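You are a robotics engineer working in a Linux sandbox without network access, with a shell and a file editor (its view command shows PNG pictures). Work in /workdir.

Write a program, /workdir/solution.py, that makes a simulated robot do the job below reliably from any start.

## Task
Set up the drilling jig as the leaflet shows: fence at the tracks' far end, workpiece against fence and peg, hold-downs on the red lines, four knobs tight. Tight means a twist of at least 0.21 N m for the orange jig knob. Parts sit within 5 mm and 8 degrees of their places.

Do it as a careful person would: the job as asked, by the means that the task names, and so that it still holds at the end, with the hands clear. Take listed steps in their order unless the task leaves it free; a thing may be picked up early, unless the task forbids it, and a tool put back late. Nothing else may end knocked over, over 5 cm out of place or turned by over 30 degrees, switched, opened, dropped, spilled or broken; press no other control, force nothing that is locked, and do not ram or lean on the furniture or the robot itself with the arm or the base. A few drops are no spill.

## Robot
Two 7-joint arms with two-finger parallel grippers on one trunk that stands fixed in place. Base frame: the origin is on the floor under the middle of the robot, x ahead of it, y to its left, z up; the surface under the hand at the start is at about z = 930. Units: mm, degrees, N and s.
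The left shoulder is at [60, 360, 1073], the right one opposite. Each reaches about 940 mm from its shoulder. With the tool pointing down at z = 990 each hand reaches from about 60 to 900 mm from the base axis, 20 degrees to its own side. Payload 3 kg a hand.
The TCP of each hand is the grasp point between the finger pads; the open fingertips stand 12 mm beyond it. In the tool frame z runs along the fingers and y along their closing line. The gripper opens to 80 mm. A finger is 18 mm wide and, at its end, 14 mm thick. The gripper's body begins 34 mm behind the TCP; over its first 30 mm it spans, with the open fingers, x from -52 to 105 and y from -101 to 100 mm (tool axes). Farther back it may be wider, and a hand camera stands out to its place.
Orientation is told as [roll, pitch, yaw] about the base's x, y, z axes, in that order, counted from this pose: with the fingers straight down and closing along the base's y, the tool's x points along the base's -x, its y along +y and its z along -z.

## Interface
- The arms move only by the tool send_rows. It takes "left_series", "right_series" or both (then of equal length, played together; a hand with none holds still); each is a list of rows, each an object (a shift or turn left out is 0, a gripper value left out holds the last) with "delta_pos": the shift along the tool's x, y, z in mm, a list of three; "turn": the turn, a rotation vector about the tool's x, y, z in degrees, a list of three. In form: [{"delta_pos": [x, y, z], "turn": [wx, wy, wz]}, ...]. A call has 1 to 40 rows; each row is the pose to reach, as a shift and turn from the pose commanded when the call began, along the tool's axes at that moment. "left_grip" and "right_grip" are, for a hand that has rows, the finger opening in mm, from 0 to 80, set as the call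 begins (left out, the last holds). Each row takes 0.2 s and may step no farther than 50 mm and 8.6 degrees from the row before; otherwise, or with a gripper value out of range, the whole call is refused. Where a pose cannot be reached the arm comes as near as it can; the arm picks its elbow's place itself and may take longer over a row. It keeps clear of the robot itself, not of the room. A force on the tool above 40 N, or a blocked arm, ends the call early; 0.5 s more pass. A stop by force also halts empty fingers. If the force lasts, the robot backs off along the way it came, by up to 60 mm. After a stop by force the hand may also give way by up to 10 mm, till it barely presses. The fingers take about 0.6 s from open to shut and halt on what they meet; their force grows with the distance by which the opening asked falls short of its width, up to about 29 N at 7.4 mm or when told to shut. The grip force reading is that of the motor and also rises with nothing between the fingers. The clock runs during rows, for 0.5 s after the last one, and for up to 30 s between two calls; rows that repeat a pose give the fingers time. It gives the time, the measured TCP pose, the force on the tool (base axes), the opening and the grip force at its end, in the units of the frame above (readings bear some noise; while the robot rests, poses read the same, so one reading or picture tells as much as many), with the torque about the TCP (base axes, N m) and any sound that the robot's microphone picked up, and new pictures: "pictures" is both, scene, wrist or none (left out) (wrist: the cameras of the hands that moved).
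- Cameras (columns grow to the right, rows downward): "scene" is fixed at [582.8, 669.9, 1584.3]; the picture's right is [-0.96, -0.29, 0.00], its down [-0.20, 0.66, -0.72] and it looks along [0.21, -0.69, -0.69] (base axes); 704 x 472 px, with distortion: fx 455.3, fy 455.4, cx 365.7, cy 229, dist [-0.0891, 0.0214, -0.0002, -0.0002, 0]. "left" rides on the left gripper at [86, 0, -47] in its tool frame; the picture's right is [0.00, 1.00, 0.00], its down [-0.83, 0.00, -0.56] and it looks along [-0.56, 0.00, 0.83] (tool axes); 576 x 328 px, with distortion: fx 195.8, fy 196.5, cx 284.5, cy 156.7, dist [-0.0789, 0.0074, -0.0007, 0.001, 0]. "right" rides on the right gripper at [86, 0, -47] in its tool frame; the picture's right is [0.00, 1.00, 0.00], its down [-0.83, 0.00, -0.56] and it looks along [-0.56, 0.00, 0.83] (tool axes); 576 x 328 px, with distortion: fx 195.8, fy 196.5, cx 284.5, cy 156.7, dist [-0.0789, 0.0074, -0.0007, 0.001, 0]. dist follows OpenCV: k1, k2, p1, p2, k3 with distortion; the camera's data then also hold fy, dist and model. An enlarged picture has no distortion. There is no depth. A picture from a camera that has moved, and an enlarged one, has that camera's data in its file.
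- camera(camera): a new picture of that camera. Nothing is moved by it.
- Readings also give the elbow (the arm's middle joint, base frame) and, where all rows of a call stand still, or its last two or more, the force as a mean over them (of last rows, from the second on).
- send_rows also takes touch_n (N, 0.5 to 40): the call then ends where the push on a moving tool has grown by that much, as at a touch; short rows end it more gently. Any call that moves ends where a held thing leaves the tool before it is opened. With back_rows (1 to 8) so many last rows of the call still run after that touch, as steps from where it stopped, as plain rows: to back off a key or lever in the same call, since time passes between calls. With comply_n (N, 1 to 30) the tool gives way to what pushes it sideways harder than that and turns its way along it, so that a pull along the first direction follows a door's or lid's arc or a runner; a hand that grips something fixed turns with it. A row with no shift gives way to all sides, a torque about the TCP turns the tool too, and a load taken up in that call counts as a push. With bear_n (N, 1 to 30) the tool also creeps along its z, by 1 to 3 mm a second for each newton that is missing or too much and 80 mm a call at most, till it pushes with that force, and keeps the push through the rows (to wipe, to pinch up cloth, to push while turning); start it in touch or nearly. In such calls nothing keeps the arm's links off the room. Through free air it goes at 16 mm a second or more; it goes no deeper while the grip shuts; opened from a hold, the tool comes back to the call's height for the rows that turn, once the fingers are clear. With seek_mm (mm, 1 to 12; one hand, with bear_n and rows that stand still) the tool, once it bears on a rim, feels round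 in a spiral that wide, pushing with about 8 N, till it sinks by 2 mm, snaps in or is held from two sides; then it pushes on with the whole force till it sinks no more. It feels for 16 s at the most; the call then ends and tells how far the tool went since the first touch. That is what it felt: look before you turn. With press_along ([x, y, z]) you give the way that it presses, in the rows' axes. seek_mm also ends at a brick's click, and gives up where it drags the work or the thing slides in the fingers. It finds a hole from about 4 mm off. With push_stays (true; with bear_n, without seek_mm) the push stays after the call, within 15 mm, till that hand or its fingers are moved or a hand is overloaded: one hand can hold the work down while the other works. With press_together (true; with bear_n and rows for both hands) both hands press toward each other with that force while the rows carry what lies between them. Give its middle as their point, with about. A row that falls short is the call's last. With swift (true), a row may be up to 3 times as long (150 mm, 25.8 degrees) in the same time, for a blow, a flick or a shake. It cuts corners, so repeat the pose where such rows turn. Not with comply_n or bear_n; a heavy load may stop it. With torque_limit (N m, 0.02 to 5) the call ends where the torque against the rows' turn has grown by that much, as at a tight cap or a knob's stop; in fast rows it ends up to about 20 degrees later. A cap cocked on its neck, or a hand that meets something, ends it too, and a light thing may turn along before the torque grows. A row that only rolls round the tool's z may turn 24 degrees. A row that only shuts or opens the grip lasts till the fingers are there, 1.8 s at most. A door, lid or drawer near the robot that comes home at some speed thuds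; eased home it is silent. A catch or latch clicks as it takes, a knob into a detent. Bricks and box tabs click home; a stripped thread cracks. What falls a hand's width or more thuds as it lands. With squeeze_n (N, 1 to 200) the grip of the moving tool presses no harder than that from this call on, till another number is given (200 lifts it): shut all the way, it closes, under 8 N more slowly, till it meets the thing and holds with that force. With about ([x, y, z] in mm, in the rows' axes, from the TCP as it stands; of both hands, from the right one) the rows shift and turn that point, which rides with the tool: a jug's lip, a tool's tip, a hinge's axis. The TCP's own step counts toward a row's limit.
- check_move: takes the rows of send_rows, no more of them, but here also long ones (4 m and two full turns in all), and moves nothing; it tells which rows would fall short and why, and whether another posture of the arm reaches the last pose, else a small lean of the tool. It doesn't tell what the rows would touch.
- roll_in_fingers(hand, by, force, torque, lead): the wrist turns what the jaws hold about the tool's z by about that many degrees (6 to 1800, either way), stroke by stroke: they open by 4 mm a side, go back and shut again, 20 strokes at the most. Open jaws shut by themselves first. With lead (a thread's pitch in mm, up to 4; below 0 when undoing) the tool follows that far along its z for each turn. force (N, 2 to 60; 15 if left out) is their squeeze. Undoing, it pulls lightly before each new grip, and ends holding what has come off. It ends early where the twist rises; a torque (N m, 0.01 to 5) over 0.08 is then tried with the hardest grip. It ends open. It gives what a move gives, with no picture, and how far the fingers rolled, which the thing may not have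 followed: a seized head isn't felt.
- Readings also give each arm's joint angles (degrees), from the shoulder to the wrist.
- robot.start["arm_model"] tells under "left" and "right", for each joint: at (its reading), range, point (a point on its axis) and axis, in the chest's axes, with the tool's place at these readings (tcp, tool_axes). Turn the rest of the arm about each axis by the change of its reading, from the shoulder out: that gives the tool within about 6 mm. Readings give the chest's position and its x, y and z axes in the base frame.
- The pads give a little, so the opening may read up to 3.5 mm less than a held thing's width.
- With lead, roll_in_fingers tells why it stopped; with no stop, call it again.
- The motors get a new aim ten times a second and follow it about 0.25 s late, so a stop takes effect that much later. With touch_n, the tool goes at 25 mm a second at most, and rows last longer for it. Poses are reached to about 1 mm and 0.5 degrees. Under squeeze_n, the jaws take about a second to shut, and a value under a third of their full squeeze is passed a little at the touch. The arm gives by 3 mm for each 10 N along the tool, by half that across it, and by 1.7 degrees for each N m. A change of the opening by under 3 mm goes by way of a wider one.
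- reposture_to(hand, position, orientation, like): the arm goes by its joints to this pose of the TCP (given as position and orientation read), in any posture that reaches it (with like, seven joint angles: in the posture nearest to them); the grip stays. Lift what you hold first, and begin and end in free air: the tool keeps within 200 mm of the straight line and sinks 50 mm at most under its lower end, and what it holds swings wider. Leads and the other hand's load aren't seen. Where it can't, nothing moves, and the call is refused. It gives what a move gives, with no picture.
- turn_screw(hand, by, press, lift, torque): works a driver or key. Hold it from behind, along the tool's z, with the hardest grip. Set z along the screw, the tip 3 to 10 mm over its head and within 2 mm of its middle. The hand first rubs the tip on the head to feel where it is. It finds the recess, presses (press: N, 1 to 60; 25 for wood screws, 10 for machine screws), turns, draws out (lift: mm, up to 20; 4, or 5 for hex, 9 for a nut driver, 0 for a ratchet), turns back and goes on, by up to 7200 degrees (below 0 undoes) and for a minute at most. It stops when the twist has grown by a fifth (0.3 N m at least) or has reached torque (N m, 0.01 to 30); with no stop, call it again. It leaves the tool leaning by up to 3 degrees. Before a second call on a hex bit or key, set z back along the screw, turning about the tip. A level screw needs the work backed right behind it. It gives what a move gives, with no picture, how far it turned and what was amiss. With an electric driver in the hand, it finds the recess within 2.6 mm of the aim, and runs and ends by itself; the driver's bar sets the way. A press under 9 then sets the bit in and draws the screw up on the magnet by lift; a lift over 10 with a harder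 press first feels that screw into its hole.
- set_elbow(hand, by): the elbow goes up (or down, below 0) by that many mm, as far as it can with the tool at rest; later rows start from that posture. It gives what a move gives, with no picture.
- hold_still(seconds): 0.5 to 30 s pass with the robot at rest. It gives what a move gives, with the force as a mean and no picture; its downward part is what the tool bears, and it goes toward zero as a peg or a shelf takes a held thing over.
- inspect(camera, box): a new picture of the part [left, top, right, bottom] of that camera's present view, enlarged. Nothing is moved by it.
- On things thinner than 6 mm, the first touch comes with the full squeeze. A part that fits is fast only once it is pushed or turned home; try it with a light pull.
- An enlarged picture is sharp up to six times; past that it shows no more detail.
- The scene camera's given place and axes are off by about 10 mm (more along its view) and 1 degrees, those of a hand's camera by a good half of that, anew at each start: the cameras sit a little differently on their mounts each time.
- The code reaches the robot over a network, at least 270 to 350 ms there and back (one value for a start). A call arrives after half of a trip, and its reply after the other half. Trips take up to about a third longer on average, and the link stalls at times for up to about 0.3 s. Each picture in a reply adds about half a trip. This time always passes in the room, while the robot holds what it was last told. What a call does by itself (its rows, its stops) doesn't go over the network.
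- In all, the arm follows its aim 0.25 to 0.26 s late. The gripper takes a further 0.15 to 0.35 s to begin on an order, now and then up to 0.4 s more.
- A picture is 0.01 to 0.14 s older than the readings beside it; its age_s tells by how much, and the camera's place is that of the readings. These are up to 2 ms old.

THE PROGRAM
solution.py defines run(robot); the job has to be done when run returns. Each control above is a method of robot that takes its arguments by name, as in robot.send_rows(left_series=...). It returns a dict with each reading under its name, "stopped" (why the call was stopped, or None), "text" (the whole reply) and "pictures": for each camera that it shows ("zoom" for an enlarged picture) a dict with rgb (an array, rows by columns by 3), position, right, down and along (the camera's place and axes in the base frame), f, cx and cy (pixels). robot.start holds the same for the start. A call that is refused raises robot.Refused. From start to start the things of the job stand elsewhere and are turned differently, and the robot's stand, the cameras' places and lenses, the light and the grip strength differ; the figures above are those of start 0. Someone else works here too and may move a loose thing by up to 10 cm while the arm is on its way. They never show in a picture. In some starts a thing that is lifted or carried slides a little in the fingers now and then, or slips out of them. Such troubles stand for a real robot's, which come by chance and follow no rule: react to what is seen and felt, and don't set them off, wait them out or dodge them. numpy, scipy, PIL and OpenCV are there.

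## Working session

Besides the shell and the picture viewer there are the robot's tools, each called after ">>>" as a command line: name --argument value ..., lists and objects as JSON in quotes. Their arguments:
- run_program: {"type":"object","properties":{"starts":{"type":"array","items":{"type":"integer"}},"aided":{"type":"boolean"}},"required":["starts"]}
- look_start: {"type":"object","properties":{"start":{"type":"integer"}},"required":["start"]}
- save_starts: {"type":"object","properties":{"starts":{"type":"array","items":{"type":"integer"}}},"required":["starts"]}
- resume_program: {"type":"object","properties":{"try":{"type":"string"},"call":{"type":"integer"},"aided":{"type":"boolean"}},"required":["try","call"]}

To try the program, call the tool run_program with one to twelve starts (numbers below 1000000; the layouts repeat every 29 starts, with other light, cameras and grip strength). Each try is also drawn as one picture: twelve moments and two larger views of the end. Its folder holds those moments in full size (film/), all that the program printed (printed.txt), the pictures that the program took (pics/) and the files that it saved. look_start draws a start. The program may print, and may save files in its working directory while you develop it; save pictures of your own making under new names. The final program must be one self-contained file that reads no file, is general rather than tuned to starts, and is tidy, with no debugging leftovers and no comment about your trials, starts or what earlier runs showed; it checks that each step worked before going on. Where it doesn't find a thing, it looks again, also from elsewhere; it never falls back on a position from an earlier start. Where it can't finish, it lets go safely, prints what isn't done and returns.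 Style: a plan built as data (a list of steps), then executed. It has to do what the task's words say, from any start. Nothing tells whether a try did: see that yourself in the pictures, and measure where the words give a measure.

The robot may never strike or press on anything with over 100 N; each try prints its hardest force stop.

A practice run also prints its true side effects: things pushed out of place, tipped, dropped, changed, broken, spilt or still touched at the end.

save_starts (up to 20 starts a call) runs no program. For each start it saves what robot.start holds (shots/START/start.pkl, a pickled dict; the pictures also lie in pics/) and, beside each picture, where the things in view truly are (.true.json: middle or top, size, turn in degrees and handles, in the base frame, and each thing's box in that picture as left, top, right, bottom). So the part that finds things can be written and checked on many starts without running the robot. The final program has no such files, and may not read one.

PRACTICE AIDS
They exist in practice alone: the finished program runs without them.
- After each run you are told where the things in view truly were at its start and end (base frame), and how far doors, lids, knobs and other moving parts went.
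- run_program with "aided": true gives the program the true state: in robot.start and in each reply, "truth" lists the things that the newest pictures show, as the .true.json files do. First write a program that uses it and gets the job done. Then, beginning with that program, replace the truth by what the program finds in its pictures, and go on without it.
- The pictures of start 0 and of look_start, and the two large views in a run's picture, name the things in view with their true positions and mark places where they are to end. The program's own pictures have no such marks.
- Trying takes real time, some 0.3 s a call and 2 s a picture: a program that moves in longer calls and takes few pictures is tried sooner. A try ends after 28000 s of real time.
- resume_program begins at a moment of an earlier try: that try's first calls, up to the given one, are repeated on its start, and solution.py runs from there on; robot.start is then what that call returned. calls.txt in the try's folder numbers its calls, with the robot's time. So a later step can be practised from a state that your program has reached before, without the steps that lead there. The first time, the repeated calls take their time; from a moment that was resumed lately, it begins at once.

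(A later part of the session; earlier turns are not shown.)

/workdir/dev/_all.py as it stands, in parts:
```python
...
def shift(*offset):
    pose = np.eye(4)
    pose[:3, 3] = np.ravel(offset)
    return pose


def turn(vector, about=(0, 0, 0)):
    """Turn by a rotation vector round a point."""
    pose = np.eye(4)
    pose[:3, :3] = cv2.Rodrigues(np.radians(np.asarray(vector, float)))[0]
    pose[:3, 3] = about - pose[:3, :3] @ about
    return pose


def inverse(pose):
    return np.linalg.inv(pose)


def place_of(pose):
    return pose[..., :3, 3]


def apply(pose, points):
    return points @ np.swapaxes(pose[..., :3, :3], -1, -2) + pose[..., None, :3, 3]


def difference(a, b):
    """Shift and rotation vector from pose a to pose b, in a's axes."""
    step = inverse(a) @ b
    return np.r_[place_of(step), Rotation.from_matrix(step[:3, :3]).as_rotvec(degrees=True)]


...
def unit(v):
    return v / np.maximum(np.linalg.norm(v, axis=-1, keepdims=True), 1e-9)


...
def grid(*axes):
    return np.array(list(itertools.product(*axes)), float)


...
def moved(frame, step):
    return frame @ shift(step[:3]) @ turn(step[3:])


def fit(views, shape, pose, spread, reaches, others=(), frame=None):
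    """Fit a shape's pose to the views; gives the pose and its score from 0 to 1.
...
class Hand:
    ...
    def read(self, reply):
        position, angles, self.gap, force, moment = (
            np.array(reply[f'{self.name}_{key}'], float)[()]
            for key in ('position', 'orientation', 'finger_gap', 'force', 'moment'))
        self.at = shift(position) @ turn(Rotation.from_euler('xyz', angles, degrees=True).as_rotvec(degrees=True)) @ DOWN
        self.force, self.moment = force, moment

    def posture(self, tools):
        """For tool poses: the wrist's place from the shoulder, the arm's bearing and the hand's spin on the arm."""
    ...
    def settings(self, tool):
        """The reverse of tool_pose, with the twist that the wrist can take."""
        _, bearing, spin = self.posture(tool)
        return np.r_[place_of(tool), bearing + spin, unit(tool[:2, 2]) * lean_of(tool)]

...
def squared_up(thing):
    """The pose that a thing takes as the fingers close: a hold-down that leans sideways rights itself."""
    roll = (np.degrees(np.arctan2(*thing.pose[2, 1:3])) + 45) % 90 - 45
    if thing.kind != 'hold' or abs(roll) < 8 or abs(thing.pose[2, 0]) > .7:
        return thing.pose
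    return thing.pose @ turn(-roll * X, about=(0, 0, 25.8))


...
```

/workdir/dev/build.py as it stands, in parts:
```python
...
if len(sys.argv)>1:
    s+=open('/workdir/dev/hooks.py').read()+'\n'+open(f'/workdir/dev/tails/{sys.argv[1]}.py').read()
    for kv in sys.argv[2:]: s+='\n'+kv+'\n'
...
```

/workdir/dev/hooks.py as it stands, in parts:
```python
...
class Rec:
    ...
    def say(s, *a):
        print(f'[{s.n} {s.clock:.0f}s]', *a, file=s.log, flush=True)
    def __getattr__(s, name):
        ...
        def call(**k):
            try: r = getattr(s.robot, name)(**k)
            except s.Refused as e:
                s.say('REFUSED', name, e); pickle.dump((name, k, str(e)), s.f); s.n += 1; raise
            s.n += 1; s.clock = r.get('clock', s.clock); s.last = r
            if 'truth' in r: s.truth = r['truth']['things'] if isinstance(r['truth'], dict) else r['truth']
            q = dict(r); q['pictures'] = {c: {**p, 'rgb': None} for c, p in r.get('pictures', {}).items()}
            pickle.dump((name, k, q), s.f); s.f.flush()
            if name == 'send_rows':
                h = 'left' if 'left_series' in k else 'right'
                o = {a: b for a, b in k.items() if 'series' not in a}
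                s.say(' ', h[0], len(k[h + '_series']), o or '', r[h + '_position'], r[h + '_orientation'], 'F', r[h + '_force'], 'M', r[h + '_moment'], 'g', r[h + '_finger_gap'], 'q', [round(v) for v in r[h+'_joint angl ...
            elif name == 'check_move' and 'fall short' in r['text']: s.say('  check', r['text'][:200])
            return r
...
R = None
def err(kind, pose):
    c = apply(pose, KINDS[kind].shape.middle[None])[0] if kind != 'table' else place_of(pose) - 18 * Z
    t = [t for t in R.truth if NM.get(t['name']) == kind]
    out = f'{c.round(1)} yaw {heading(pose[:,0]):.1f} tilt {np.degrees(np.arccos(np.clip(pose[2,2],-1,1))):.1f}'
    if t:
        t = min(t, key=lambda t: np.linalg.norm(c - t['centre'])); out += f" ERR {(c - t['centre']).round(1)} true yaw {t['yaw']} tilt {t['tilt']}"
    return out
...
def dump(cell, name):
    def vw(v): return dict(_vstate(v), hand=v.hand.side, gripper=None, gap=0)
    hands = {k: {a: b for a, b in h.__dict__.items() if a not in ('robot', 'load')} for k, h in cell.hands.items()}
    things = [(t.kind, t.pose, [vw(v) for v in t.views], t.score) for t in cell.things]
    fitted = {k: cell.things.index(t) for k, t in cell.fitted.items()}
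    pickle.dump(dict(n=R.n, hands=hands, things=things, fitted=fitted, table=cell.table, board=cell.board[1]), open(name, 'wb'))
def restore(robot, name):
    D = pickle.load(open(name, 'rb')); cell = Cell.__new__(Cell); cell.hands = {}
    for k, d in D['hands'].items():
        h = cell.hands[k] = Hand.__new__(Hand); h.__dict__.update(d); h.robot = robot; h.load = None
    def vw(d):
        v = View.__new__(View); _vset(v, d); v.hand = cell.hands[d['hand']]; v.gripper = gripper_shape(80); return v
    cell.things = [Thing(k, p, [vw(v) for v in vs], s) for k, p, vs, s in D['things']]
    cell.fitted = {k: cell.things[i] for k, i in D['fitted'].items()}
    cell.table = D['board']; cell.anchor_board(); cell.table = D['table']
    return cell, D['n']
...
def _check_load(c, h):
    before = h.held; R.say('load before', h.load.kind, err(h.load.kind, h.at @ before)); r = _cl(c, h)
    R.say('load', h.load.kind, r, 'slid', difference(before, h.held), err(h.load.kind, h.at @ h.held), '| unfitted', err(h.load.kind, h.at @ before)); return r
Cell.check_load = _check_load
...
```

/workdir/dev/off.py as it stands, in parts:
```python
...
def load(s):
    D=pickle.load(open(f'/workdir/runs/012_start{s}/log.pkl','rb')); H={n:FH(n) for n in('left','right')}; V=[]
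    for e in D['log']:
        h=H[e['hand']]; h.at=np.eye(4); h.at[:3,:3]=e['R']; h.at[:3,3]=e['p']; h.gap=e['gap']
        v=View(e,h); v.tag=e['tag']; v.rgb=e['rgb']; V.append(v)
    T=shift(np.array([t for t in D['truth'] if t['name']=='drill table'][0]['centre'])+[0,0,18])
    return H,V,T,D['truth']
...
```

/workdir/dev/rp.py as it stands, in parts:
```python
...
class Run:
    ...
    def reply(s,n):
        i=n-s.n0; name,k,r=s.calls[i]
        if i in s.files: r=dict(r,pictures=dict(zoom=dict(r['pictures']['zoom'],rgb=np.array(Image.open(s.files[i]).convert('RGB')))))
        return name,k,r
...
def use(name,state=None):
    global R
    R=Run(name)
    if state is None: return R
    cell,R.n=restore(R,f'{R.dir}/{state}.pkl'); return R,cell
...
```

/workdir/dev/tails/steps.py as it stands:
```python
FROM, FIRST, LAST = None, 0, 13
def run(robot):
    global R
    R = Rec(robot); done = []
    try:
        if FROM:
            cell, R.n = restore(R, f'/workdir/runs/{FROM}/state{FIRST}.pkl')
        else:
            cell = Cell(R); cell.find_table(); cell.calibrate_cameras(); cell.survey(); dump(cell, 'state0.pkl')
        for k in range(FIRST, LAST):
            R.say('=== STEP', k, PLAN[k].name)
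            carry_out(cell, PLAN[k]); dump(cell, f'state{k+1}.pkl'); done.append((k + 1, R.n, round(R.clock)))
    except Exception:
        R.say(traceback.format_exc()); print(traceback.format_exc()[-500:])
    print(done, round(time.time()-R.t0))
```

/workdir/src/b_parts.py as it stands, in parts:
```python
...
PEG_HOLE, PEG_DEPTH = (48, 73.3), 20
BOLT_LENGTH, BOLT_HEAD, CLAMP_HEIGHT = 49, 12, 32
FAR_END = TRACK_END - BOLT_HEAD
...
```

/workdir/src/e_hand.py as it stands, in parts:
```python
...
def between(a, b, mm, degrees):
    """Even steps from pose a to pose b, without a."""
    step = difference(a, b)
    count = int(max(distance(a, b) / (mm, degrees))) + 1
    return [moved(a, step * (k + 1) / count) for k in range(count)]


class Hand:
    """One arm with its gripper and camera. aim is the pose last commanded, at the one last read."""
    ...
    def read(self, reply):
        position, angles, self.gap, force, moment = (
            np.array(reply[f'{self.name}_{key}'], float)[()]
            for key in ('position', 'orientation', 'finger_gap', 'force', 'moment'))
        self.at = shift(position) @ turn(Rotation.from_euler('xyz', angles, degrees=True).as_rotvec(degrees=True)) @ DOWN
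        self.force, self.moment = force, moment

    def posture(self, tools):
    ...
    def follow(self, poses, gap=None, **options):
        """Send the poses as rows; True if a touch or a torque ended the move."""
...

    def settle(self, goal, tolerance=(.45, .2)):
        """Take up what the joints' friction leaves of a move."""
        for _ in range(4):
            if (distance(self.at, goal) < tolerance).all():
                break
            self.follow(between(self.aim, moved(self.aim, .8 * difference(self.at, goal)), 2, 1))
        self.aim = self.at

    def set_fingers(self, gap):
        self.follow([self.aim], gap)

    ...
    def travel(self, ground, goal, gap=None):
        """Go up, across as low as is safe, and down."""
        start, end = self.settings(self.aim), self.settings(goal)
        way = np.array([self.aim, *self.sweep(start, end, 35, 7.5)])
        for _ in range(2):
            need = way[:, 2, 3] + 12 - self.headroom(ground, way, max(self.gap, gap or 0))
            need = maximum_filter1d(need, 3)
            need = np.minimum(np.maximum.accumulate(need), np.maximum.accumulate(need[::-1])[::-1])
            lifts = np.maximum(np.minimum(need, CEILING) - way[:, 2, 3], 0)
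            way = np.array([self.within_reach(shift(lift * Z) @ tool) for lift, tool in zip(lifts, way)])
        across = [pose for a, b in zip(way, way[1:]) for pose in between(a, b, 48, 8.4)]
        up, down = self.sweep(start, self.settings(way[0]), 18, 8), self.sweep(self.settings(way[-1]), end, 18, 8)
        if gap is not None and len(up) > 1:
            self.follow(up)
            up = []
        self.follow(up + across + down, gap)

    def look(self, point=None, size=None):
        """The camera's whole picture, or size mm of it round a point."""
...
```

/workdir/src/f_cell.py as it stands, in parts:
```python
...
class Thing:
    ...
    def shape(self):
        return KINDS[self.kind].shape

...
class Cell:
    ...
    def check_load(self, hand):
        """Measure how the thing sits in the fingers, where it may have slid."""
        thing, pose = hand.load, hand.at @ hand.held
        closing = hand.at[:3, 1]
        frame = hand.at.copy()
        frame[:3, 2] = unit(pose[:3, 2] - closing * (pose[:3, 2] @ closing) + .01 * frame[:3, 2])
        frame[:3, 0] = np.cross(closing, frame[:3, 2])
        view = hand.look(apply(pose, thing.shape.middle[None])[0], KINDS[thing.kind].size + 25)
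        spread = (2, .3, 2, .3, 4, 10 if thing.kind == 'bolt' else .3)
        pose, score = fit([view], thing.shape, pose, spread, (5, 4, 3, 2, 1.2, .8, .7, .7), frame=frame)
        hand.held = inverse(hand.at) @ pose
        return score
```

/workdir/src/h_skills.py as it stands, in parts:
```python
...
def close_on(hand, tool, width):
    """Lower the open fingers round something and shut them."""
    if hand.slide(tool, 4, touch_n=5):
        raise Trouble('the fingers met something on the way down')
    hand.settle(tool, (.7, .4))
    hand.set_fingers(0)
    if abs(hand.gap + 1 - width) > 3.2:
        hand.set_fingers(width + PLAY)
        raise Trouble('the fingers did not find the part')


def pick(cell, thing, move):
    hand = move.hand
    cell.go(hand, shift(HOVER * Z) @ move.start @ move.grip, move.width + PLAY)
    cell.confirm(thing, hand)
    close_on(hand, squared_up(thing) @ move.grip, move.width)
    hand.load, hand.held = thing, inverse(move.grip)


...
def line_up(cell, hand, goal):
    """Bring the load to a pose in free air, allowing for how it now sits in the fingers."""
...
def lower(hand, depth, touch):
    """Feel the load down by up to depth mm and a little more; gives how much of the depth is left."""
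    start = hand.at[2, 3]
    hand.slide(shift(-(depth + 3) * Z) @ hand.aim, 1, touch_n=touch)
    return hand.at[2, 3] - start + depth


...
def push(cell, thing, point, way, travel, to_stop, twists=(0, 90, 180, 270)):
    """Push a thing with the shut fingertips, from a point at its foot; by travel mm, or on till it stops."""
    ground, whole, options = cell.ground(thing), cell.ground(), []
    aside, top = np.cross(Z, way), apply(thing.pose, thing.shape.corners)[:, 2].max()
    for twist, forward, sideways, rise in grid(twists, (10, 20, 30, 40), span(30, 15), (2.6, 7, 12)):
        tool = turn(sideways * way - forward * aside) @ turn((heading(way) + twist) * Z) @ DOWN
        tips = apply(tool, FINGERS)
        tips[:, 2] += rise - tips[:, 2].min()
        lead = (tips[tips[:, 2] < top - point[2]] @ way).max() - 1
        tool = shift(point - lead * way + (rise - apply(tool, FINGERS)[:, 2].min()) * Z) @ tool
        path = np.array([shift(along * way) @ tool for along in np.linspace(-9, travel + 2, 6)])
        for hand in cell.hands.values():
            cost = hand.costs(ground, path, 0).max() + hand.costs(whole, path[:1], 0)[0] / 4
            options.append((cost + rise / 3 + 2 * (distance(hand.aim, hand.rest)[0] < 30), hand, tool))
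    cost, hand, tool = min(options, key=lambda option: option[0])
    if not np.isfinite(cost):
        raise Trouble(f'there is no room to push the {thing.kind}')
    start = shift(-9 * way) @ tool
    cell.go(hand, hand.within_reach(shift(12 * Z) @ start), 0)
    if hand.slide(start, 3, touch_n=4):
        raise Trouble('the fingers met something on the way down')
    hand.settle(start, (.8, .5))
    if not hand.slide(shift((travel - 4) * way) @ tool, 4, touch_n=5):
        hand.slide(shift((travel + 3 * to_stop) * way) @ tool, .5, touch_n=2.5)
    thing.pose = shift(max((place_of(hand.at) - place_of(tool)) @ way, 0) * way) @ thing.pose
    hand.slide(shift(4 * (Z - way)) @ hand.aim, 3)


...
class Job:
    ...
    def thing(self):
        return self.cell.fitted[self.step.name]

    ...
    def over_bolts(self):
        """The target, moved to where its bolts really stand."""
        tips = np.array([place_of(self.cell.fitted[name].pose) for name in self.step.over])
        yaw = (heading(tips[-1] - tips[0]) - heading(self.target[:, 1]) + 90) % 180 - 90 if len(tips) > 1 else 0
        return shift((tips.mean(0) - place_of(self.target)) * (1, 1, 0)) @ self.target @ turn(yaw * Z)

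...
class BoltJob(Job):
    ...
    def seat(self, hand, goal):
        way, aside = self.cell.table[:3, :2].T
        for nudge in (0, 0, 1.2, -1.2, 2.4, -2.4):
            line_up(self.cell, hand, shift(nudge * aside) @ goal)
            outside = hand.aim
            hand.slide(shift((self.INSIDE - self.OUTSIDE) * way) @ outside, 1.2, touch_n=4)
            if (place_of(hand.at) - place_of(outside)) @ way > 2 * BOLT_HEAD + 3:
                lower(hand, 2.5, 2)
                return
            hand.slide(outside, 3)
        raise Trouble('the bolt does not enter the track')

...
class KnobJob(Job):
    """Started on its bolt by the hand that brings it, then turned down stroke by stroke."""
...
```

```bash
cd /workdir; sed -n '/=== STEP 0/,$p' runs/015_start3/log.txt | cut -c1-260 | head -20; echo; sed -n '/=== STEP 0/,/=== STEP 2/p' runs/015_start2/log.txt | sed 's/ M \[[^]]*\]//; s/ q \[[^]]*\]//' | cut -c1-230
```

```text
[70 102s] === STEP 0 stop peg
[71 106s]   l 9 {'left_grip': 80.0} [730.4, 161.6, 1033.2] [-0.3, 15.1, 179.9] F [0.4, -0.9, 0.2] M [-0.01, -0.02, 0.05] g 79.6 q [29, 22, -13, 100, 0, 45, -163]  
[72 106s] refit 72 [709.9  89.9 959.9] yaw -0.1 tilt 0.0 ERR [-0.1 -0.1 -0.1] true yaw -90.0 tilt 0
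[73 114s]   l 22 {'left_grip': 80.0} [820.8, 429.7, 1024.1] [-0.1, 0.2, -33.3] F [0.1, 0.6, -0.3] M [-0.02, 0.04, 0.0] g 79.6 q [13, 50, -33, 56, 25, 80, -48]  
[74 114s] locate peg [74] 0.86 [809.8 436.3 964.4] yaw -0.0 tilt 0.0 ERR [-0.2  0.3  0.4] true yaw 169.0 tilt 0
[74 114s] locate peg [74, 70] 0.64 [809.9 436.2 964.4] yaw -2.5 tilt 0.0 ERR [-0.1  0.2  0.4] true yaw 169.0 tilt 0
[74 114s] relocate True peg 0.86 [809.8 436.3 964.4] yaw -0.0 tilt 0.0 ERR [-0.2  0.3  0.4] true yaw 169.0 tilt 0
[75 114s] PICK peg left cost 0.0 lean 0>0 final True tcp [-0.  0. 39.]
[76 119s]   l 3 {'left_grip': 28.0} [810.4, 436.4, 1010.0] [-0.1, 0.0, -30.3] F [0.4, 1.2, 0.1] M [0.02, 0.01, 0.0] g 27.8 q [16, 48, -37, 63, 27, 77, -48]  
[77 119s] confirm peg [809.8 436.3 964.4] yaw -0.9 tilt 0.0 ERR [-0.2  0.3  0.4] true yaw 169.0 tilt 0
[78 122s]   l 8 {'touch_n': 5} [810.9, 436.6, 980.8] [-0.2, 0.0, -30.8] F [0.1, -0.6, -0.4] M [0.02, 0.0, 0.03] g 27.8 q [16, 49, -36, 65, 28, 74, -49]  
[79 123s]   l 1  [809.6, 436.1, 981.4] [0.1, 0.0, -31.2] F [1.0, 1.7, 0.1] M [-0.03, -0.01, 0.0] g 27.8 q [16, 49, -36, 66, 27, 73, -49]  
[80 124s]   l 1 {'left_grip': 0.0} [809.6, 436.0, 981.2] [0.1, 0.0, -31.2] F [-0.9, 0.5, -0.2] M [-0.01, 0.02, 0.0] g 14.7 q [16, 49, -36, 66, 27, 73, -49]  
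[81 127s]   l 12  [769.8, 215.1, 1025.9] [0.1, 0.0, -54.8] F [-0.9, -0.5, 0.5] M [0.07, -0.04, 0.0] g 0.0 q [34, 39, -32, 75, 21, 72, -54] stopped in row 11 (left hand): the held thing left the tool; the commanded pose is now the measured one 
[81 127s] TROUBLE the peg slipped out of the fingers
[81 127s] Traceback (most recent call last):
  File "solution.py", line 1660, in run
    carry_out(cell, PLAN[k]); dump(cell, f'state{k+1}.pkl'); done.append((k + 1, R.n, round(R.clock)))
    ~~~~~~~~~^^^^^^^^^^^^^^^
  File "solution.py", line 1553, in carry_out

[68 103s] === STEP 0 stop peg
[69 108s]   l 9 {'left_grip': 80.0} [735.1, 16.0, 1044.8] [0.1, 15.1, 179.8] F [0.2, 0.2, 0.7] g 80.0  
[70 108s] refit 70 [709.8 -60.2 960.1] yaw 0.0 tilt 0.0 ERR [-0.2 -0.2  0.1] true yaw -90.0 tilt 0
[71 115s]   l 11 {'left_grip': 80.0} [835.5, 235.7, 1030.0] [0.0, 14.9, -118.0] F [1.0, -0.2, 0.6] g 80.0  
[72 115s] locate peg [72] 0.64 [849.8 257.4 964.5] yaw -2.4 tilt 0.0 ERR [-0.2  0.4  0.5] true yaw -126.0 tilt 0
[72 115s] locate peg [72, 67] 0.60 [849.8 257.1 964.5] yaw -4.8 tilt 0.0 ERR [-0.2  0.1  0.5] true yaw -126.0 tilt 0
[72 115s] relocate True peg 0.64 [849.8 257.1 964.5] yaw -4.8 tilt 0.0 ERR [-0.2  0.1  0.5] true yaw -126.0 tilt 0
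[73 115s] PICK peg left cost 0.7 lean 10>10 final True tcp [-0.45 -0.26 38.95]
[74 123s]   l 22 {'left_grip': 28.0} [849.5, 257.0, 1010.9] [-0.1, -10.0, 25.1] F [0.7, -0.8, 0.2] g 27.7  
[75 123s] confirm peg [849.9 257.  964.5] yaw -2.9 tilt 0.0 ERR [-0.1  0.   0.5] true yaw -126.0 tilt 0
[76 126s]   l 8 {'touch_n': 5} [848.7, 256.3, 981.5] [-0.1, -10.0, 27.1] F [-0.6, -0.3, 0.2] g 27.7  
[77 127s]   l 1  [849.3, 256.8, 980.5] [-0.1, -10.0, 27.1] F [0.3, -0.2, 0.2] g 27.7  
[78 128s]   l 1 {'left_grip': 0.0} [850.4, 257.0, 980.6] [-0.1, -10.0, 27.1] F [-0.3, 0.3, 0.5] g 14.9  
[79 132s]   l 13  [757.6, 13.4, 1026.5] [0.1, -9.7, -30.0] F [-0.2, 0.3, 1.0] g 14.8  
[79 132s] load before peg [ 758.    13.2 1010. ] yaw -60.0 tilt 0.3 ERR [ 1.  -0.8 -1. ] true yaw 176.0 tilt 1
[80 132s] load peg 0.7856641898138369 slid [-0.87 -0.28  0.48 -1.1   2.23 -0.  ] [ 758.1   13.3 1010.5] yaw -60.0 tilt 2.8 ERR [ 1.1 -0.7 -0.5] true yaw 176.0 tilt 1 | unfitted [ 758.    13.2 1010. ] yaw -60.0 tilt 0.3 ERR [ 1.  -
[81 134s]   l 3  [757.4, 13.8, 1019.4] [0.1, -12.3, -30.0] F [0.1, 0.7, 0.4] g 14.8  
[82 135s]   l 1  [756.6, 13.5, 1019.2] [-0.3, -12.6, -29.9] F [0.6, -0.7, -0.3] g 14.8  
[83 142s]   l 26 {'touch_n': 6} [757.2, 13.9, 996.8] [-0.2, -12.8, -29.9] F [0.6, 0.1, 1.2] g 14.8 stopped in row 26 (left hand): the force on the tool changed by as much as was asked; the commanded pose now lies on the row's line
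[83 142s] lower left 0.6
[84 143s]   l 1 {'left_grip': 28.0} [756.2, 13.5, 997.1] [-0.6, -12.5, -29.8] F [0.3, -0.6, -0.2] g 28.1  
[84 143s] released
[85 148s]   l 19 {'left_grip': 80.0} [736.5, 2.4, 1058.7] [-0.4, 14.8, -150.2] F [-0.7, -0.7, -0.2] g 79.8  
[87 148s] refit 87 [710.2 -59.7 960.1] yaw -0.0 tilt 0.0 ERR [0.2 0.3 0.1] true yaw -90.0 tilt 0
[87 148s] measure peg 86 0.64 [758.6  13.5 980.6] yaw -0.3 tilt 0.0 ERR [0.6 0.5 0.6] true yaw 176.0 tilt 0 rel [ 48.38  73.26 -20.  ]
[87 148s] === STEP 1 left fence bolt
[88 152s]   l 8 {'left_grip': 80.0} [550.5, 29.5, 1045.1] [-0.3, 14.8, -150.1] F [0.3, 0.5, -0.7] g 79.8  
[89 152s] refit 89 [710.  -59.7 960.1] yaw 0.1 tilt 0.0 ERR [0.  0.3 0.1] true yaw -90.0 tilt 0
[90 160s]   l 23  [401.0, 420.3, 1122.6] [0.2, 0.3, 0.2] F [-0.9, -0.1, 1.1] g 79.8  
[91 164s]   r 18 {'right_grip': 80.0} [520.7, 114.1, 1026.5] [-0.3, 15.3, 83.5] F [0.5, 0.2, 0.6] g 80.1  
[92 164s] locate bolt [92] 0.68 [519.2  91.5 954.1] yaw -3.9 tilt 0.0 ERR [ 0.2  0.5 -0.9] true yaw -96.0 tilt 0
[92 164s] locate bolt [92, 59] 0.66 [519.   91.  954.1] yaw -6.1 tilt 0.0 ERR [ 0.   0.  -0.9] true yaw -96.0 tilt 0
[92 164s] relocate True bolt 0.68 [519.   91.  954.1] yaw -6.1 tilt 0.0 ERR [ 0.   0.  -0.9] true yaw -96.0 tilt 0
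[93 164s] PICK bolt right cost 0.0 lean 0>0 final True tcp [-0. -0. 39.]
[94 169s]   r 5 {'right_grip': 19.8} [518.6, 91.3, 999.7] [-0.4, 0.1, 83.6] F [-0.1, -0.1, 0.5] g 19.6  
[95 169s] confirm bolt [519.1  91.5 954.1] yaw -5.2 tilt 0.0 ERR [ 0.1  0.5 -0.9] true yaw -96.0 tilt 0
[96 172s]   r 8 {'touch_n': 5} [519.2, 90.8, 969.5] [-0.4, 0.2, 84.6] F [1.1, -0.2, 0.6] g 19.6  
[97 174s]   r 1  [519.0, 92.3, 969.1] [0.3, -0.1, 84.6] F [-0.1, 0.7, -0.1] g 19.6  
[98 174s]   r 1  [518.9, 92.3, 969.1] [0.3, -0.1, 84.6] F [0.3, 0.9, 0.5] g 19.6  
[99 176s]   r 1  [519.0, 91.5, 968.3] [-0.4, 0.2, 85.1] F [0.8, -0.4, -0.3] g 19.6  
[100 177s]   r 1  [519.1, 91.5, 969.5] [0.1, -0.1, 84.7] F [0.2, -0.7, 0.4] g 19.6  
[101 178s]   r 1 {'right_grip': 0.0} [518.9, 91.6, 969.3] [0.0, 0.0, 84.8] F [-0.1, -0.5, 0.0] g 6.6  
[102 180s]   r 6  [573.1, 37.9, 1016.2] [-0.2, -0.2, 90.1] F [-0.8, -1.0, 0.1] g 6.6  
[102 180s] load before bolt [ 573.2   38.  1001.2] yaw 0.1 tilt 0.3 ERR [ 0.2  1.  -0.8] true yaw -91.0 tilt 0
[103 180s] load bolt 0.8154509378601199 slid [-0.05 -1.07  0.72 -0.62 -0.08 -0.43] [ 573.1   37.1 1001.9] yaw -0.3 tilt 0.5 ERR [ 0.1 -0.9 -0.1] true yaw -91.0 tilt 0 | unfitted [ 573.2   38.  1001.2] yaw 0.1 tilt 0.3 ERR [ 0.2 -0
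[104 182s]   r 3  [572.6, 39.5, 1008.1] [0.0, -0.7, 90.6] F [-0.3, -0.6, -0.6] g 6.6  
[105 183s]   r 1  [573.7, 41.0, 1008.0] [0.0, -0.7, 90.6] F [0.1, -0.1, -0.6] g 6.6  
[106 184s]   r 1  [572.9, 40.8, 1009.2] [0.0, -0.7, 90.6] F [-0.2, -0.9, 0.0] g 6.6  
[107 185s]   r 1  [572.9, 40.8, 1008.3] [0.3, -0.1, 90.1] F [0.3, 0.4, -0.1] g 6.6  
[108 187s]   r 1  [572.4, 41.2, 1009.1] [-0.1, -0.7, 90.5] F [0.4, -0.3, -0.4] g 6.6  
[109 189s]   r 40 {'touch_n': 4} [580.4, 41.7, 1008.3] [0.2, -0.5, 90.6] F [0.2, 0.1, -1.3] g 6.6 stopped in row 9 (right hand): the force on the tool changed by as much as was asked; the commanded pose now lies on the row's line,
[110 191s]   r 3  [572.7, 41.1, 1008.8] [-0.3, -0.7, 90.6] F [0.5, -0.5, 0.1] g 6.6  
[110 191s] load before bolt [572.7  40.5 994.5] yaw 0.2 tilt 0.4 ERR [-0.3  0.5  0.5] true yaw -90.0 tilt 1
[111 191s] load bolt 0.815912031205502 slid [-0.13 -0.1   0.05 -0.    0.1  -0.18] [572.6  40.4 994.6] yaw -0.0 tilt 0.3 ERR [-0.4  0.4  0.6] true yaw -90.0 tilt 1 | unfitted [572.7  40.5 994.5] yaw 0.2 tilt 0.4 ERR [-0.3  0.5  0.5
[112 192s]   r 1  [572.7, 41.0, 1008.6] [-0.3, -0.7, 90.6] F [-0.1, -0.7, 0.1] g 6.6  
[113 194s]   r 1  [573.2, 41.1, 1008.4] [-0.3, -0.7, 90.6] F [0.7, -0.5, 0.6] g 6.6  
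[114 195s]   r 1  [573.5, 41.0, 1008.1] [0.2, -0.5, 90.6] F [-0.2, -0.5, -0.2] g 6.6  
[115 196s]   r 1  [573.4, 41.1, 1008.3] [0.2, -0.5, 90.6] F [0.1, 0.4, -1.1] g 6.6  
[116 197s]   r 1  [573.1, 40.6, 1008.1] [-0.3, -0.6, 91.1] F [0.7, 0.5, -1.0] g 6.6  
[117 206s]   r 40 {'touch_n': 4} [619.5, 40.1, 1008.6] [-0.3, -0.7, 91.1] F [0.0, 0.0, -0.2] g 6.6  
[118 207s]   r 6 {'touch_n': 2} [619.2, 40.2, 1006.9] [-0.3, -0.7, 91.1] F [-0.7, 0.1, 0.9] g 6.6 stopped in row 3 (right hand): the force on the tool changed by as much as was asked; the commanded pose now lies on the row's line,
[118 207s] lower left 0.8
[119 209s]   r 1 {'right_grip': 19.8} [619.3, 40.2, 1006.8] [-0.3, -0.7, 91.1] F [0.5, -0.5, -0.3] g 19.7  
[119 209s] released
[120 211s]   r 5 {'right_grip': 80.0} [619.2, 61.9, 1076.0] [0.2, 15.0, 90.9] F [-0.2, 0.6, -0.5] g 80.0  
[122 211s] refit 122 [710.2 -59.6 960.1] yaw 0.1 tilt 0.0 ERR [0.2 0.4 0.1] true yaw -90.0 tilt 0
[122 211s] measure bolt 121 0.73 [619.8  40.4 992.7] yaw 0.9 tilt 0.3 ERR [-0.2  0.4  0.7] true yaw -90.0 tilt 0 rel [-90.25 100.15  -9.4 ]
[122 211s] PUSH bolt [1. 0. 0.] 175.7
[123 217s]   r 15 {'right_grip': 0.0} [594.4, 41.1, 1009.6] [0.1, -19.9, -0.2] F [-1.1, 0.1, 0.8] g 0.2  
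[124 219s]   r 5 {'touch_n': 4} [594.9, 41.1, 997.7] [0.0, -19.9, -0.1] F [0.6, -0.9, 0.2] g 0.2  
[125 220s]   r 1  [594.3, 39.8, 996.5] [0.1, -19.9, -0.1] F [-1.1, 0.4, -0.3] g 0.2  
[126 229s]   r 40 {'touch_n': 5} [751.1, 40.9, 996.5] [0.0, -19.8, -0.1] F [0.2, 0.3, -0.7] g 0.2  
[127 231s]   r 6 {'touch_n': 5} [774.1, 41.1, 997.6] [0.0, -19.8, -0.1] F [-0.5, -0.2, 0.8] g 0.2  
[128 235s]   r 15 {'touch_n': 2.5} [779.5, 41.0, 997.6] [0.0, -19.8, -0.1] F [-1.5, 0.7, -0.2] g 0.2 stopped in row 13 (right hand): the force on the tool changed by as much as was asked; the commanded pose now lies on the row's l
[129 236s]   r 2  [776.0, 40.7, 1001.1] [0.1, -19.9, -0.1] F [-1.0, 0.1, 0.0] g 0.2  
[130 237s]   r 2  [777.1, 40.2, 1029.1] [0.0, -19.9, -0.1] F [-0.4, -0.2, 0.1] g 0.2  
[131 244s]   r 30 {'right_grip': 80.0} [776.2, 28.7, 1076.4] [0.1, 15.1, -149.8] F [-0.1, -0.2, -1.5] g 79.7  
[133 244s] refit 133 [710.2 -60.2 960.1] yaw 0.0 tilt 0.0 ERR [ 0.2 -0.2  0.1] true yaw -90.0 tilt 0
[133 244s] measure bolt 132 0.75 [795.2  39.5 992.7] yaw 3.9 tilt 0.3 ERR [ 0.2 -0.5  0.7] true yaw -90.0 tilt 0 rel [85.21 99.69 -9.4 ]
[133 244s] === STEP 2 right fence bolt
```

```bash
cd /workdir && sed -n '/=== STEP 2/,$p' runs/015_start2/log.txt | sed 's/ M \[[^]]*\]//; s/ q \[[^]]*\]//' | cut -c1-200 | grep -v "^\[[0-9]* [0-9]*s\]   [lr] 1 " | head -60
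```

```text
[133 244s] === STEP 2 right fence bolt
[134 249s]   r 11 {'right_grip': 80.0} [549.3, -161.9, 1045.3] [0.0, 15.3, 180.0] F [0.1, 0.4, 0.3] g 79.7  
[135 249s] refit 135 [710.  -60.  960.1] yaw -0.0 tilt 0.0 ERR [-0.  -0.   0.1] true yaw -90.0 tilt 0
[136 256s]   r 27  [401.3, -421.6, 1117.3] [0.0, -0.1, 0.3] F [-0.7, 0.0, 1.4] g 79.7  
[137 260s]   l 15 {'left_grip': 80.0} [554.1, 307.1, 1020.3] [-0.6, 15.1, -90.2] F [0.0, -0.2, -0.5] g 79.8  
[138 260s] locate bolt [138] 0.72 [555.9 329.9 954.1] yaw 147.3 tilt 0.0 ERR [-0.1 -0.1 -0.9] true yaw 60.0 tilt 0
[138 260s] locate bolt [138, 63] 0.69 [555.8 330.  954.1] yaw 149.6 tilt 0.0 ERR [-0.2  0.  -0.9] true yaw 60.0 tilt 0
[138 260s] relocate True bolt 0.72 [555.8 330.  954.1] yaw 149.6 tilt 0.0 ERR [-0.2  0.  -0.9] true yaw 60.0 tilt 0
[139 260s] PICK bolt left cost 0.0 lean 0>0 final True tcp [ 0. -0. 39.]
[140 265s]   l 5 {'left_grip': 19.8} [555.8, 331.6, 1001.0] [-0.1, 0.5, -90.2] F [1.2, 0.1, -0.3] g 19.7  
[141 265s] confirm bolt [555.9 330.  954.1] yaw 149.4 tilt 0.0 ERR [-0.1 -0.  -0.9] true yaw 60.0 tilt 0
[142 268s]   l 8 {'touch_n': 5} [556.6, 330.3, 970.6] [-0.1, 0.5, -90.2] F [-0.2, -0.2, 0.0] g 19.7  
[146 276s]   l 18  [571.4, -160.1, 1017.9] [-0.1, -0.1, -60.4] F [-0.7, -0.3, -0.5] g 7.0  
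[146 276s] load before bolt [ 571.4 -160.1 1002.9] yaw 179.6 tilt 0.1 ERR [ 0.4 -0.1 -0.1] true yaw 90.0 tilt 0
[147 276s] load bolt 0.8359435716231817 slid [ 0.19 -0.52  0.05 -0.45 -0.24  0.09] [ 571.3 -159.8 1003. ] yaw 179.7 tilt 0.4 ERR [ 0.3  0.2 -0. ] true yaw 90.0 tilt 0 | unfitted [ 571.4 -160.1 1002.9]
[148 278s]   l 3  [571.7, -160.1, 1009.6] [-0.2, -0.6, -60.3] F [-0.6, 0.1, -0.9] g 7.0  
[153 286s]   l 40 {'touch_n': 4} [580.8, -160.6, 1008.2] [0.0, -0.3, -60.0] F [0.5, 0.1, -1.0] g 7.0 stopped in row 10 (left hand): the force on the tool changed by as much as was asked; the commanded
[154 287s]   l 3  [573.1, -160.6, 1009.6] [0.0, -0.3, -60.0] F [-0.8, 0.6, -0.8] g 7.0  
[154 287s] load before bolt [ 573.  -160.3  994.7] yaw -179.9 tilt 0.2 ERR [ 0.  -0.3 -0.3] true yaw 90.0 tilt 0
[155 287s] load bolt 0.8307719463092401 slid [ 0.02  0.03 -0.04 -0.01 -0.03  0.02] [ 573.  -160.4  994.6] yaw -179.9 tilt 0.2 ERR [ 0.  -0.4 -0.4] true yaw 90.0 tilt 0 | unfitted [ 573.  -160.3  994.7
[161 302s]   l 40 {'touch_n': 4} [619.8, -160.2, 1009.3] [0.2, -0.6, -60.1] F [0.0, 1.4, -0.6] g 7.0  
[162 304s]   l 6 {'touch_n': 2} [619.8, -160.1, 1006.9] [0.2, -0.7, -60.1] F [0.0, -0.5, -0.6] g 7.0 stopped in row 5 (left hand): the force on the tool changed by as much as was asked; the commanded 
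[162 304s] lower left 0.1
[163 306s] released
[164 310s]   l 15 {'left_grip': 80.0} [598.1, -170.0, 1072.0] [-0.2, 15.0, -150.1] F [0.6, -1.2, 0.4] g 80.2  
[166 310s] refit 166 [710.1 -60.2 960.1] yaw -0.1 tilt 0.0 ERR [ 0.1 -0.2  0.1] true yaw -90.0 tilt 0
[166 310s] measure bolt 165 0.72 [ 619.5 -160.6  991.9] yaw 179.2 tilt 0.3 ERR [-0.5 -0.6 -0.1] true yaw 90.0 tilt 0 rel [ -90.36 -100.51  -10.2 ]
[166 310s] PUSH bolt [ 1. -0. -0.] 175.9
[167 317s]   l 23  [398.4, 420.3, 1120.6] [0.1, -0.2, -0.1] F [0.4, -0.8, 1.0] g 80.2  
[168 321s]   r 12 {'right_grip': 0.0} [594.7, -160.7, 1004.1] [-0.3, -9.8, 0.2] F [0.7, -0.8, 0.0] g 0.1  
[169 323s]   r 4 {'touch_n': 4} [595.9, -160.2, 991.7] [-0.3, -9.8, 0.2] F [0.6, 0.0, 0.4] g 0.1  
[170 324s]   r 2  [595.8, -161.6, 995.7] [0.4, -10.2, 0.1] F [-1.5, 0.1, 0.3] g 0.1  
[172 334s]   r 40 {'touch_n': 5} [752.9, -161.0, 994.5] [0.0, -10.0, -0.2] F [0.0, -0.6, -0.2] g 0.1  
[173 336s]   r 6 {'touch_n': 5} [775.9, -161.5, 994.5] [0.0, -10.0, -0.2] F [-0.2, 0.1, -0.5] g 0.1  
[174 340s]   r 15 {'touch_n': 2.5} [781.0, -160.5, 994.3] [0.0, -10.1, -0.2] F [-0.2, 0.7, -0.5] g 0.1 stopped in row 13 (right hand): the force on the tool changed by as much as was asked; the comman
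[175 341s]   r 2  [777.4, -161.8, 998.1] [0.0, -10.1, -0.2] F [-0.1, -0.1, 0.3] g 0.1  
[176 346s]   r 19 {'right_grip': 80.0} [784.1, -141.6, 1075.9] [0.2, 14.8, 119.9] F [-0.4, 0.1, -0.4] g 79.6  
[178 346s] refit 178 [709.8 -59.8 960.1] yaw 0.1 tilt 0.0 ERR [-0.2  0.2  0.1] true yaw -90.0 tilt 0
[178 346s] measure bolt 177 0.79 [ 795.2 -159.4  991.9] yaw 177.3 tilt 0.3 ERR [ 0.2  0.6 -0.1] true yaw 90.0 tilt 0 rel [ 85.27 -99.7  -10.2 ]
[178 346s] === STEP 3 fence
[179 351s]   r 15 {'right_grip': 80.0} [774.1, 28.0, 1076.8] [-0.3, 14.9, -150.0] F [-0.3, -0.4, -0.7] g 79.6  
[181 351s] refit 181 [709.9 -60.4 960.1] yaw 0.1 tilt 0.0 ERR [-0.1 -0.4  0.1] true yaw -90.0 tilt 0
[181 351s] measure bolt 180 0.74 [794.9  39.3 992.7] yaw 5.2 tilt 0.3 ERR [-0.1 -0.7  0.7] true yaw -90.0 tilt 0 rel [85.33 99.63 -9.39]
[182 355s]   r 8 {'right_grip': 80.0} [773.2, -160.9, 1076.0] [0.0, 15.0, 180.0] F [-0.1, 0.6, 0.3] g 79.6  
[184 355s] refit 184 [710.1 -60.2 960.1] yaw 0.1 tilt 0.0 ERR [ 0.1 -0.2  0.1] true yaw -90.0 tilt 0
[184 355s] measure bolt 183 0.69 [ 795.2 -160.3  991.9] yaw 177.5 tilt 0.3 ERR [ 0.2 -0.3 -0.1] true yaw 90.0 tilt 0 rel [  85.   -100.21  -10.2 ]
[185 360s]   r 12 {'right_grip': 80.0} [720.9, 157.9, 1053.1] [0.2, 29.6, 178.5] F [0.1, -0.1, -0.1] g 79.6  
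[186 360s] locate fence [186] 0.70 [760.2 157.2 958. ] yaw 88.6 tilt 0.0 ERR [0.2 0.2 0. ] true yaw 179.0 tilt 0
[186 360s] locate fence [186, 42] 0.63 [759.8 157.6 958. ] yaw 88.5 tilt 0.0 ERR [-0.2  0.6  0. ] true yaw 179.0 tilt 0
[188 360s] relocate True fence 0.70 [759.7 157.4 958. ] yaw 88.6 tilt 0.0 ERR [-0.3  0.4  0. ] true yaw 179.0 tilt 0
[189 360s]   check right hand would fall short: row 4, 5 (row 4: joint 3, 7 at its end (1 is at the shoulder); short by 7.0 mm and 108.0 degrees; another posture of the arm reaches the last pose)
[190 360s]   check right hand would fall short: row 4, 5 (row 4: joint 3, 7 at its end (1 is at the shoulder); short by 7.0 mm and 107.0 degrees; another posture of the arm reaches the last pose)
[191 360s]   check right hand would fall short: row 4, 5 (row 4: joint 3, 7 at its end (1 is at the shoulder); short by 7.0 mm and 106.0 degrees; another posture of the arm reaches the last pose)
[192 360s]   check right hand would fall short: row 4, 5 (row 4: joint 3, 7 at its end (1 is at the shoulder); short by 7.0 mm and 106.0 degrees; another posture of the arm reaches the last pose)
[192 360s] TROUBLE the fence cannot be taken
[192 360s] Traceback (most recent call last):
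  File "solution.py", line 1660, in run
    carry_out(cell, PLAN[k]); dump(cell, f'state{k+1}.pkl'); done.append((k + 1, R.n, round(R.clock)))
    ~~~~~~~~~^^^^^^^^^^^^^^^
  File "solution.py", line 1553, in carry_out
```

```bash
cd /workdir/dev && cat > t16.py <<'E'
import rp
from rp import *
r,cell=use('015_start2','state3'); r.quiet=True
h=cell.hands[-1]; h.read(r.calls[185][2]); h.aim=h.at
print(r.calls[185][2]['right_joint angles'], r.calls[185][2]['right_elbow'])
for row in r.calls[189][1]['right_series']:
    p=moved(h.aim,np.r_[row['delta_pos'],row['turn']]); print(np.round(row['turn']),h.settings(p),h.posture(p)[2].round(),np.linalg.norm(h.posture(p)[0]).round())
print(r.calls[189][2]['text'][:600])
for i,c in enumerate(r.calls):
    if c[0]=='send_rows' and 'right_series' in c[1] and len(c[1]['right_series'])>5: print(i,c[2]['right_position'],np.round(c[2]['right_joint angles']),np.round(c[2]['right_elbow']))
print(r.start['arm_model']['right'])
E
python3 t16.py
```

```text
[-106.6, -68.3, 108.3, 54.9, 48.6, 61.9, -152.5] [223.1, -90.9, 1166.7]
[-1. -2. 45.] [ 719.69  157.8  1032.38  133.42   27.08   -0.93] 46.0 695.0
[-4. -4. 90.] [ 718.47  157.7  1011.67   88.39   24.59   -0.87] 1.0 697.0
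[ -9.  -4. 135.] [717.26 157.6  990.95  43.36  22.09  -0.81] -44.0 700.0
[  16.   -0. -179.] [716.05 157.5  970.23  -1.67  19.59  -0.75] -88.0 702.0
[-19. -21. 135.] [754.52  26.72 988.38  43.98   9.65   9.53] -29.0 670.0
[ -8. -39.  91.] [ 792.99 -104.07 1006.52   89.62   -0.28   19.82] 30.0 680.0
right hand would fall short: row 4, 5 (row 4: joint 3, 7 at its end (1 is at the shoulder); short by 7.0 mm and 108.0 degrees; another posture of the arm reaches the last pose)
2 [397.7, -419.9, 1121.7] [ -5. -39.  -4. 147.  -3.  72.  -7.] [ -78. -354. 1370.]
23 [597.6, 8.5, 1091.5] [15. 19. 23. 92. -8. 71. 39.] [ 220. -285. 1346.]
28 [617.0, -191.1, 1092.3] [  2.   5.  16. 109.  -2.  66.  18.] [ 167. -335. 1382.]
32 [678.6, -209.4, 1089.9] [ -4.  16.  20.  96.  -6.  70. -78.] [ 220. -346. 1356.]
36 [748.6, -70.2, 1101.8] [   1.   27.   29.   86.  -28.   53. -146.] [ 267. -317. 1324.]
46 [767.5, -348.7, 1130.2] [ -24.   15.   27.  100.  -11.   42. -172.] [ 215. -388. 1358.]
54 [578.0, -348.6, 1130.5] [ -26.  -21.   26.  138.   15.   36. -189.] [  35. -309. 1396.]
56 [398.6, -420.0, 1121.2] [-61. -53.  40. 145.  31.  82. -40.] [   3. -145. 1312.]
91 [520.7, 114.1, 1026.5] [-87. -51. 112.  79.  34.  88. -56.] [ 123.  -90. 1247.]
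96 [519.2, 90.8, 969.5] [-81. -44. 113. 101.  44.  66. -66.] [  94. -107. 1278.]
102 [573.1, 37.9, 1016.2] [-88. -41. 111.  97.  41.  70. -76.] [ 128. -131. 1293.]
109 [580.4, 41.7, 1008.3] [-90. -42. 113.  96.  42.  71. -77.] [ 135. -124. 1285.]
117 [619.5, 40.1, 1008.6] [-98. -46. 116.  87.  43.  73. -79.] [ 170. -122. 1265.]
118 [619.2, 40.2, 1006.9] [-98. -46. 116.  87.  43.  73. -79.] [ 170. -120. 1264.]
123 [594.4, 41.1, 1009.6] [-75. -59.  97. 106.  59.  56.   6.] [  68.  -74. 1229.]
126 [751.1, 40.9, 996.5] [-108.  -67.  108.   70.   59.   63.    9.] [ 227.  -98. 1174.]
127 [774.1, 41.1, 997.6] [-114.  -69.  109.   61.   59.   65.   11.] [ 255. -113. 1160.]
128 [779.5, 41.0, 997.6] [-116.  -70.  109.   59.   59.   66.   11.] [ 262. -114. 1158.]
131 [776.2, 28.7, 1076.4] [-128.  -55.  130.   52.   42.   72. -196.] [ 283. -169. 1213.]
134 [549.3, -161.9, 1045.3] [ -51.  -25.   72.  135.   28.   42. -177.] [  50. -223. 1368.]
136 [401.3, -421.6, 1117.3] [-76. -64.  48. 144.  41.  90. -50.] [  56.  -96. 1268.]
168 [594.7, -160.7, 1004.1] [-80. -67.  84. 121.  70.  74. -21.] [  94.  -62. 1206.]
172 [752.9, -161.0, 994.5] [-111.  -69.   96.   86.   71.   76.  -15.] [ 241. -109. 1178.]
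173 [775.9, -161.5, 994.5] [-116.  -70.   97.   80.   71.   77.  -14.] [ 264. -125. 1172.]
174 [781.0, -160.5, 994.3] [-117.  -70.   98.   78.   71.   77.  -13.] [ 269. -126. 1173.]
176 [784.1, -141.6, 1075.9] [-124.  -64.  103.   58.   48.   87. -120.] [ 290. -166. 1198.]
179 [774.1, 28.0, 1076.8] [-124.  -59.  120.   52.   53.   75. -198.] [ 282. -162. 1206.]
182 [773.2, -160.9, 1076.0] [-115.  -51.  108.   82.   50.   67. -188.] [ 246. -156. 1253.]
185 [720.9, 157.9, 1053.1] [-107.  -68.  108.   55.   49.   62. -152.] [ 223.  -91. 1167.]
{'at': [-2.13, -14.73, -1.05, 107.75, -0.27, 86.99, -3.12], 'range': [[-164.0, 164.0], [-99.0, 99.0], [-164.0, 164.0], [6.0, 174.0], [-164.0, 164.0], [-33.0, 179.0], [-209.0, 119.0]], 'point': [[60.0, -360.0, 0.0], [60.0, -360.0, 0.0], [-20.3, -357.0, 305.6], [59.4, -361.5, 326.6], [446.6, -383.0, 388.7], [446.6, -383.0, 388.7], [534.4, -387.8, 281.7]], 'axis': [[0.0, 0.0, 1.0], [0.0371, 0.9993, 0.0], [-0.2541, 0.0094, 0.9671], [0.0547, 0.9985, 0.0046], [0.9971, -0.0544, -0.0527], [0.0545, 0.9985, 0.0], [-0.0001, 0.0, -1.0]], 'slides': [False, False, False, False, False, False, False], 'tcp': [534.4, -387.8, 181.7], 'tool_axes': [[-1.0, 0.0001, 0.0001], [0.0001, 1.0, 0.0], [-0.0001, 0.0, -1.0]]}
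```

```bash
cd /workdir && python3 - <<'E'
p='src/e_hand.py'; s=open(p).read()
s=s.replace('''        position, angles, self.gap, force, moment = (
            np.array(reply[f'{self.name}_{key}'], float)[()]
            for key in ('position', 'orientation', 'finger_gap', 'force', 'moment'))
''','''        position, angles, self.gap, self.force, self.moment, self.elbow = (
            np.array(reply[f'{self.name}_{key}'], float)[()]
            for key in ('position', 'orientation', 'finger_gap', 'force', 'moment', 'elbow'))
''').replace("        self.force, self.moment = force, moment\n","")
old=s[s.index("    def settle("):s.index("    def set_fingers")]
s=s.replace(old,'''    def settle(self, goal, tolerance=.7):
        """Take up what the joints' friction leaves of a move."""
        points = apply(self.held, self.load.shape.corners) if self.load else grid((-15, 15), (-15, 15), [0])
        for _ in range(3):
            if np.linalg.norm(apply(self.at, points) - apply(goal, points), axis=1).max() < tolerance:
                break
            self.follow(between(self.aim, moved(self.aim, .7 * difference(self.at, goal)), 2, 1))
        self.aim = self.at

    def raise_elbow(self):
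        """The elbow drifts sideways with each move, which costs the wrist its range."""
        aside = unit(np.cross(Z, self.posture(self.at)[0]))
        if abs((self.elbow - self.shoulder) @ aside) > 70:
            self.read(self.robot.set_elbow(hand=self.name, by=200))
            self.aim = self.at

''')
s=s.replace('''        self.follow(up + across + down, gap)
''','''        self.follow(up + across + down, gap)
        self.raise_elbow()
''')
open(p,'w').write(s)

p='src/f_cell.py'; s=open(p).read()
old=s[s.index("        spread = (2, .3, 2, .3, 4"):]
s=s.replace(old,'''        spin = 10 if thing.kind == 'bolt' else .3
        firm, score = fit([view], thing.shape, pose, (.2, .3, .2, .2, .3, spin), (2, 1.2, .8, .7), frame=frame)
        slid, better = fit([view], thing.shape, pose, (4, .3, 4, .3, 8, spin), (8, 6, 4, 3, 2, 1.2, .8, .7, .7), frame=frame)
        hand.held = inverse(hand.at) @ (slid if better > score + .05 else firm)
        return score, better
''')
open(p,'w').write(s)

p='src/h_skills.py'; s=open(p).read()
s=s.replace("hand.settle(tool, (.7, .4))","hand.settle(tool, 1)").replace("hand.settle(start, (.8, .5))","hand.settle(start, 1.2)")
s=s.replace('''    hand.load, hand.held = thing, inverse(move.grip)
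''','''    x, _, z, _, pitch, _ = difference(hand.at, squared_up(thing) @ move.grip)
    hand.load, hand.held = thing, shift(x, 0, z) @ turn(pitch * Y) @ inverse(move.grip)
''')
s=s.replace("1.2, touch_n=4)","1.5, touch_n=6)")
s+='''
    def wind(self, hand, degrees, step, lead=PITCH, **options):
        """Turn the hand clockwise round the bolt, sinking with the thread."""
        axis, angles = place_of(self.over_bolts()), np.linspace(0, degrees, int(np.ceil(abs(degrees) / step)) + 1)
        return hand.follow([shift(-lead * angle / 360 * Z) @ turn(-angle * Z, axis) @ hand.aim for angle in angles], **options)
'''
open(p,'w').write(s)
p='src/b_parts.py'; s=open(p).read()
s=s.replace("BOLT_LENGTH, BOLT_HEAD, CLAMP_HEIGHT = 49, 12, 32","BOLT_LENGTH, BOLT_HEAD, PITCH, CLAMP_HEIGHT = 49, 12, 1.25, 32")
open(p,'w').write(s)
p='dev/hooks.py'; s=open(p).read()
s=s.replace("            elif name == 'check_move'","            elif name in ('set_elbow', 'reposture_to'): s.say('  ', name, k['hand'], r[k['hand']+'_position'], r[k['hand']+'_elbow'], [round(v) for v in r[k['hand']+'_joint angles']], r['stopped'], r['text'][:100].replace(chr(10),' '))\n            elif name == 'check_move'")
s=s.replace("R.say('load', h.load.kind, r, 'slid', difference(before, h.held), err(h.load.kind, h.at @ h.held), '| unfitted', err(h.load.kind, h.at @ before))","R.say('load', h.load.kind, np.array(r), 'slid', difference(before, h.held), err(h.load.kind, h.at @ h.held))")
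s=s.replace("(r['stopped'] or '')[:150]","(r['stopped'] or '').replace('the force on the tool changed by as much as was asked','TOUCH').split('; the commanded')[0][:170]")
s=s.replace("cell.hands = {}\n    for k, d in D['hands'].items():\n        h = cell.hands[k] = Hand.__new__(Hand); h.__dict__.update(d);","cell.hands = {}\n    for k, d in D['hands'].items():\n        h = cell.hands[k] = Hand.__new__(Hand); h.__dict__.update(d);")
open(p,'w').write(s)
E
cat > dev/tails/knob1.py <<'E'
def kz():
    t=[t for t in R.truth if t['name']=='orange jig knob' and t['centre'][2]>1000]
    return [(x['centre'],x['yaw'],x['tilt']) for x in t]
def seat(self, hand, goal):
    line_up(self.cell, hand, shift(self.rise * Z) @ goal)
    R.say('MARK above'); dump(self.cell,'above.pkl')
    lower(hand, 4, 2.5)
    for k in range(4):
        self.wind(hand, 30, 8)
        hand.look(); R.say('turned', 30*(k+1), kz())
        low = hand.aim
        hand.follow([shift(1.5*Z) @ low]*3); hand.look(); R.say('pulled', hand.force, kz())
        hand.follow([low]*2)
    for k in range(18):
        self.wind(hand, -120, 24, 0, gap=44, swift=True)
        t = self.wind(hand, 120, 20 if k < 12 else 4, gap=0, torque_limit=.12, swift=True)
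        hand.look(); R.say('stroke', k, hand.moment, hand.force, kz())
        if t: break
KnobJob.seat = seat
exec(open('/workdir/dev/tails/steps.py').read()) if 0 else None
E
cat dev/tails/steps.py >> dev/tails/knob1.py; sed -i '/^exec(open/d' dev/tails/knob1.py
python3 dev/build.py knob1 "LAST=5"
```

```text
1700 lines
```

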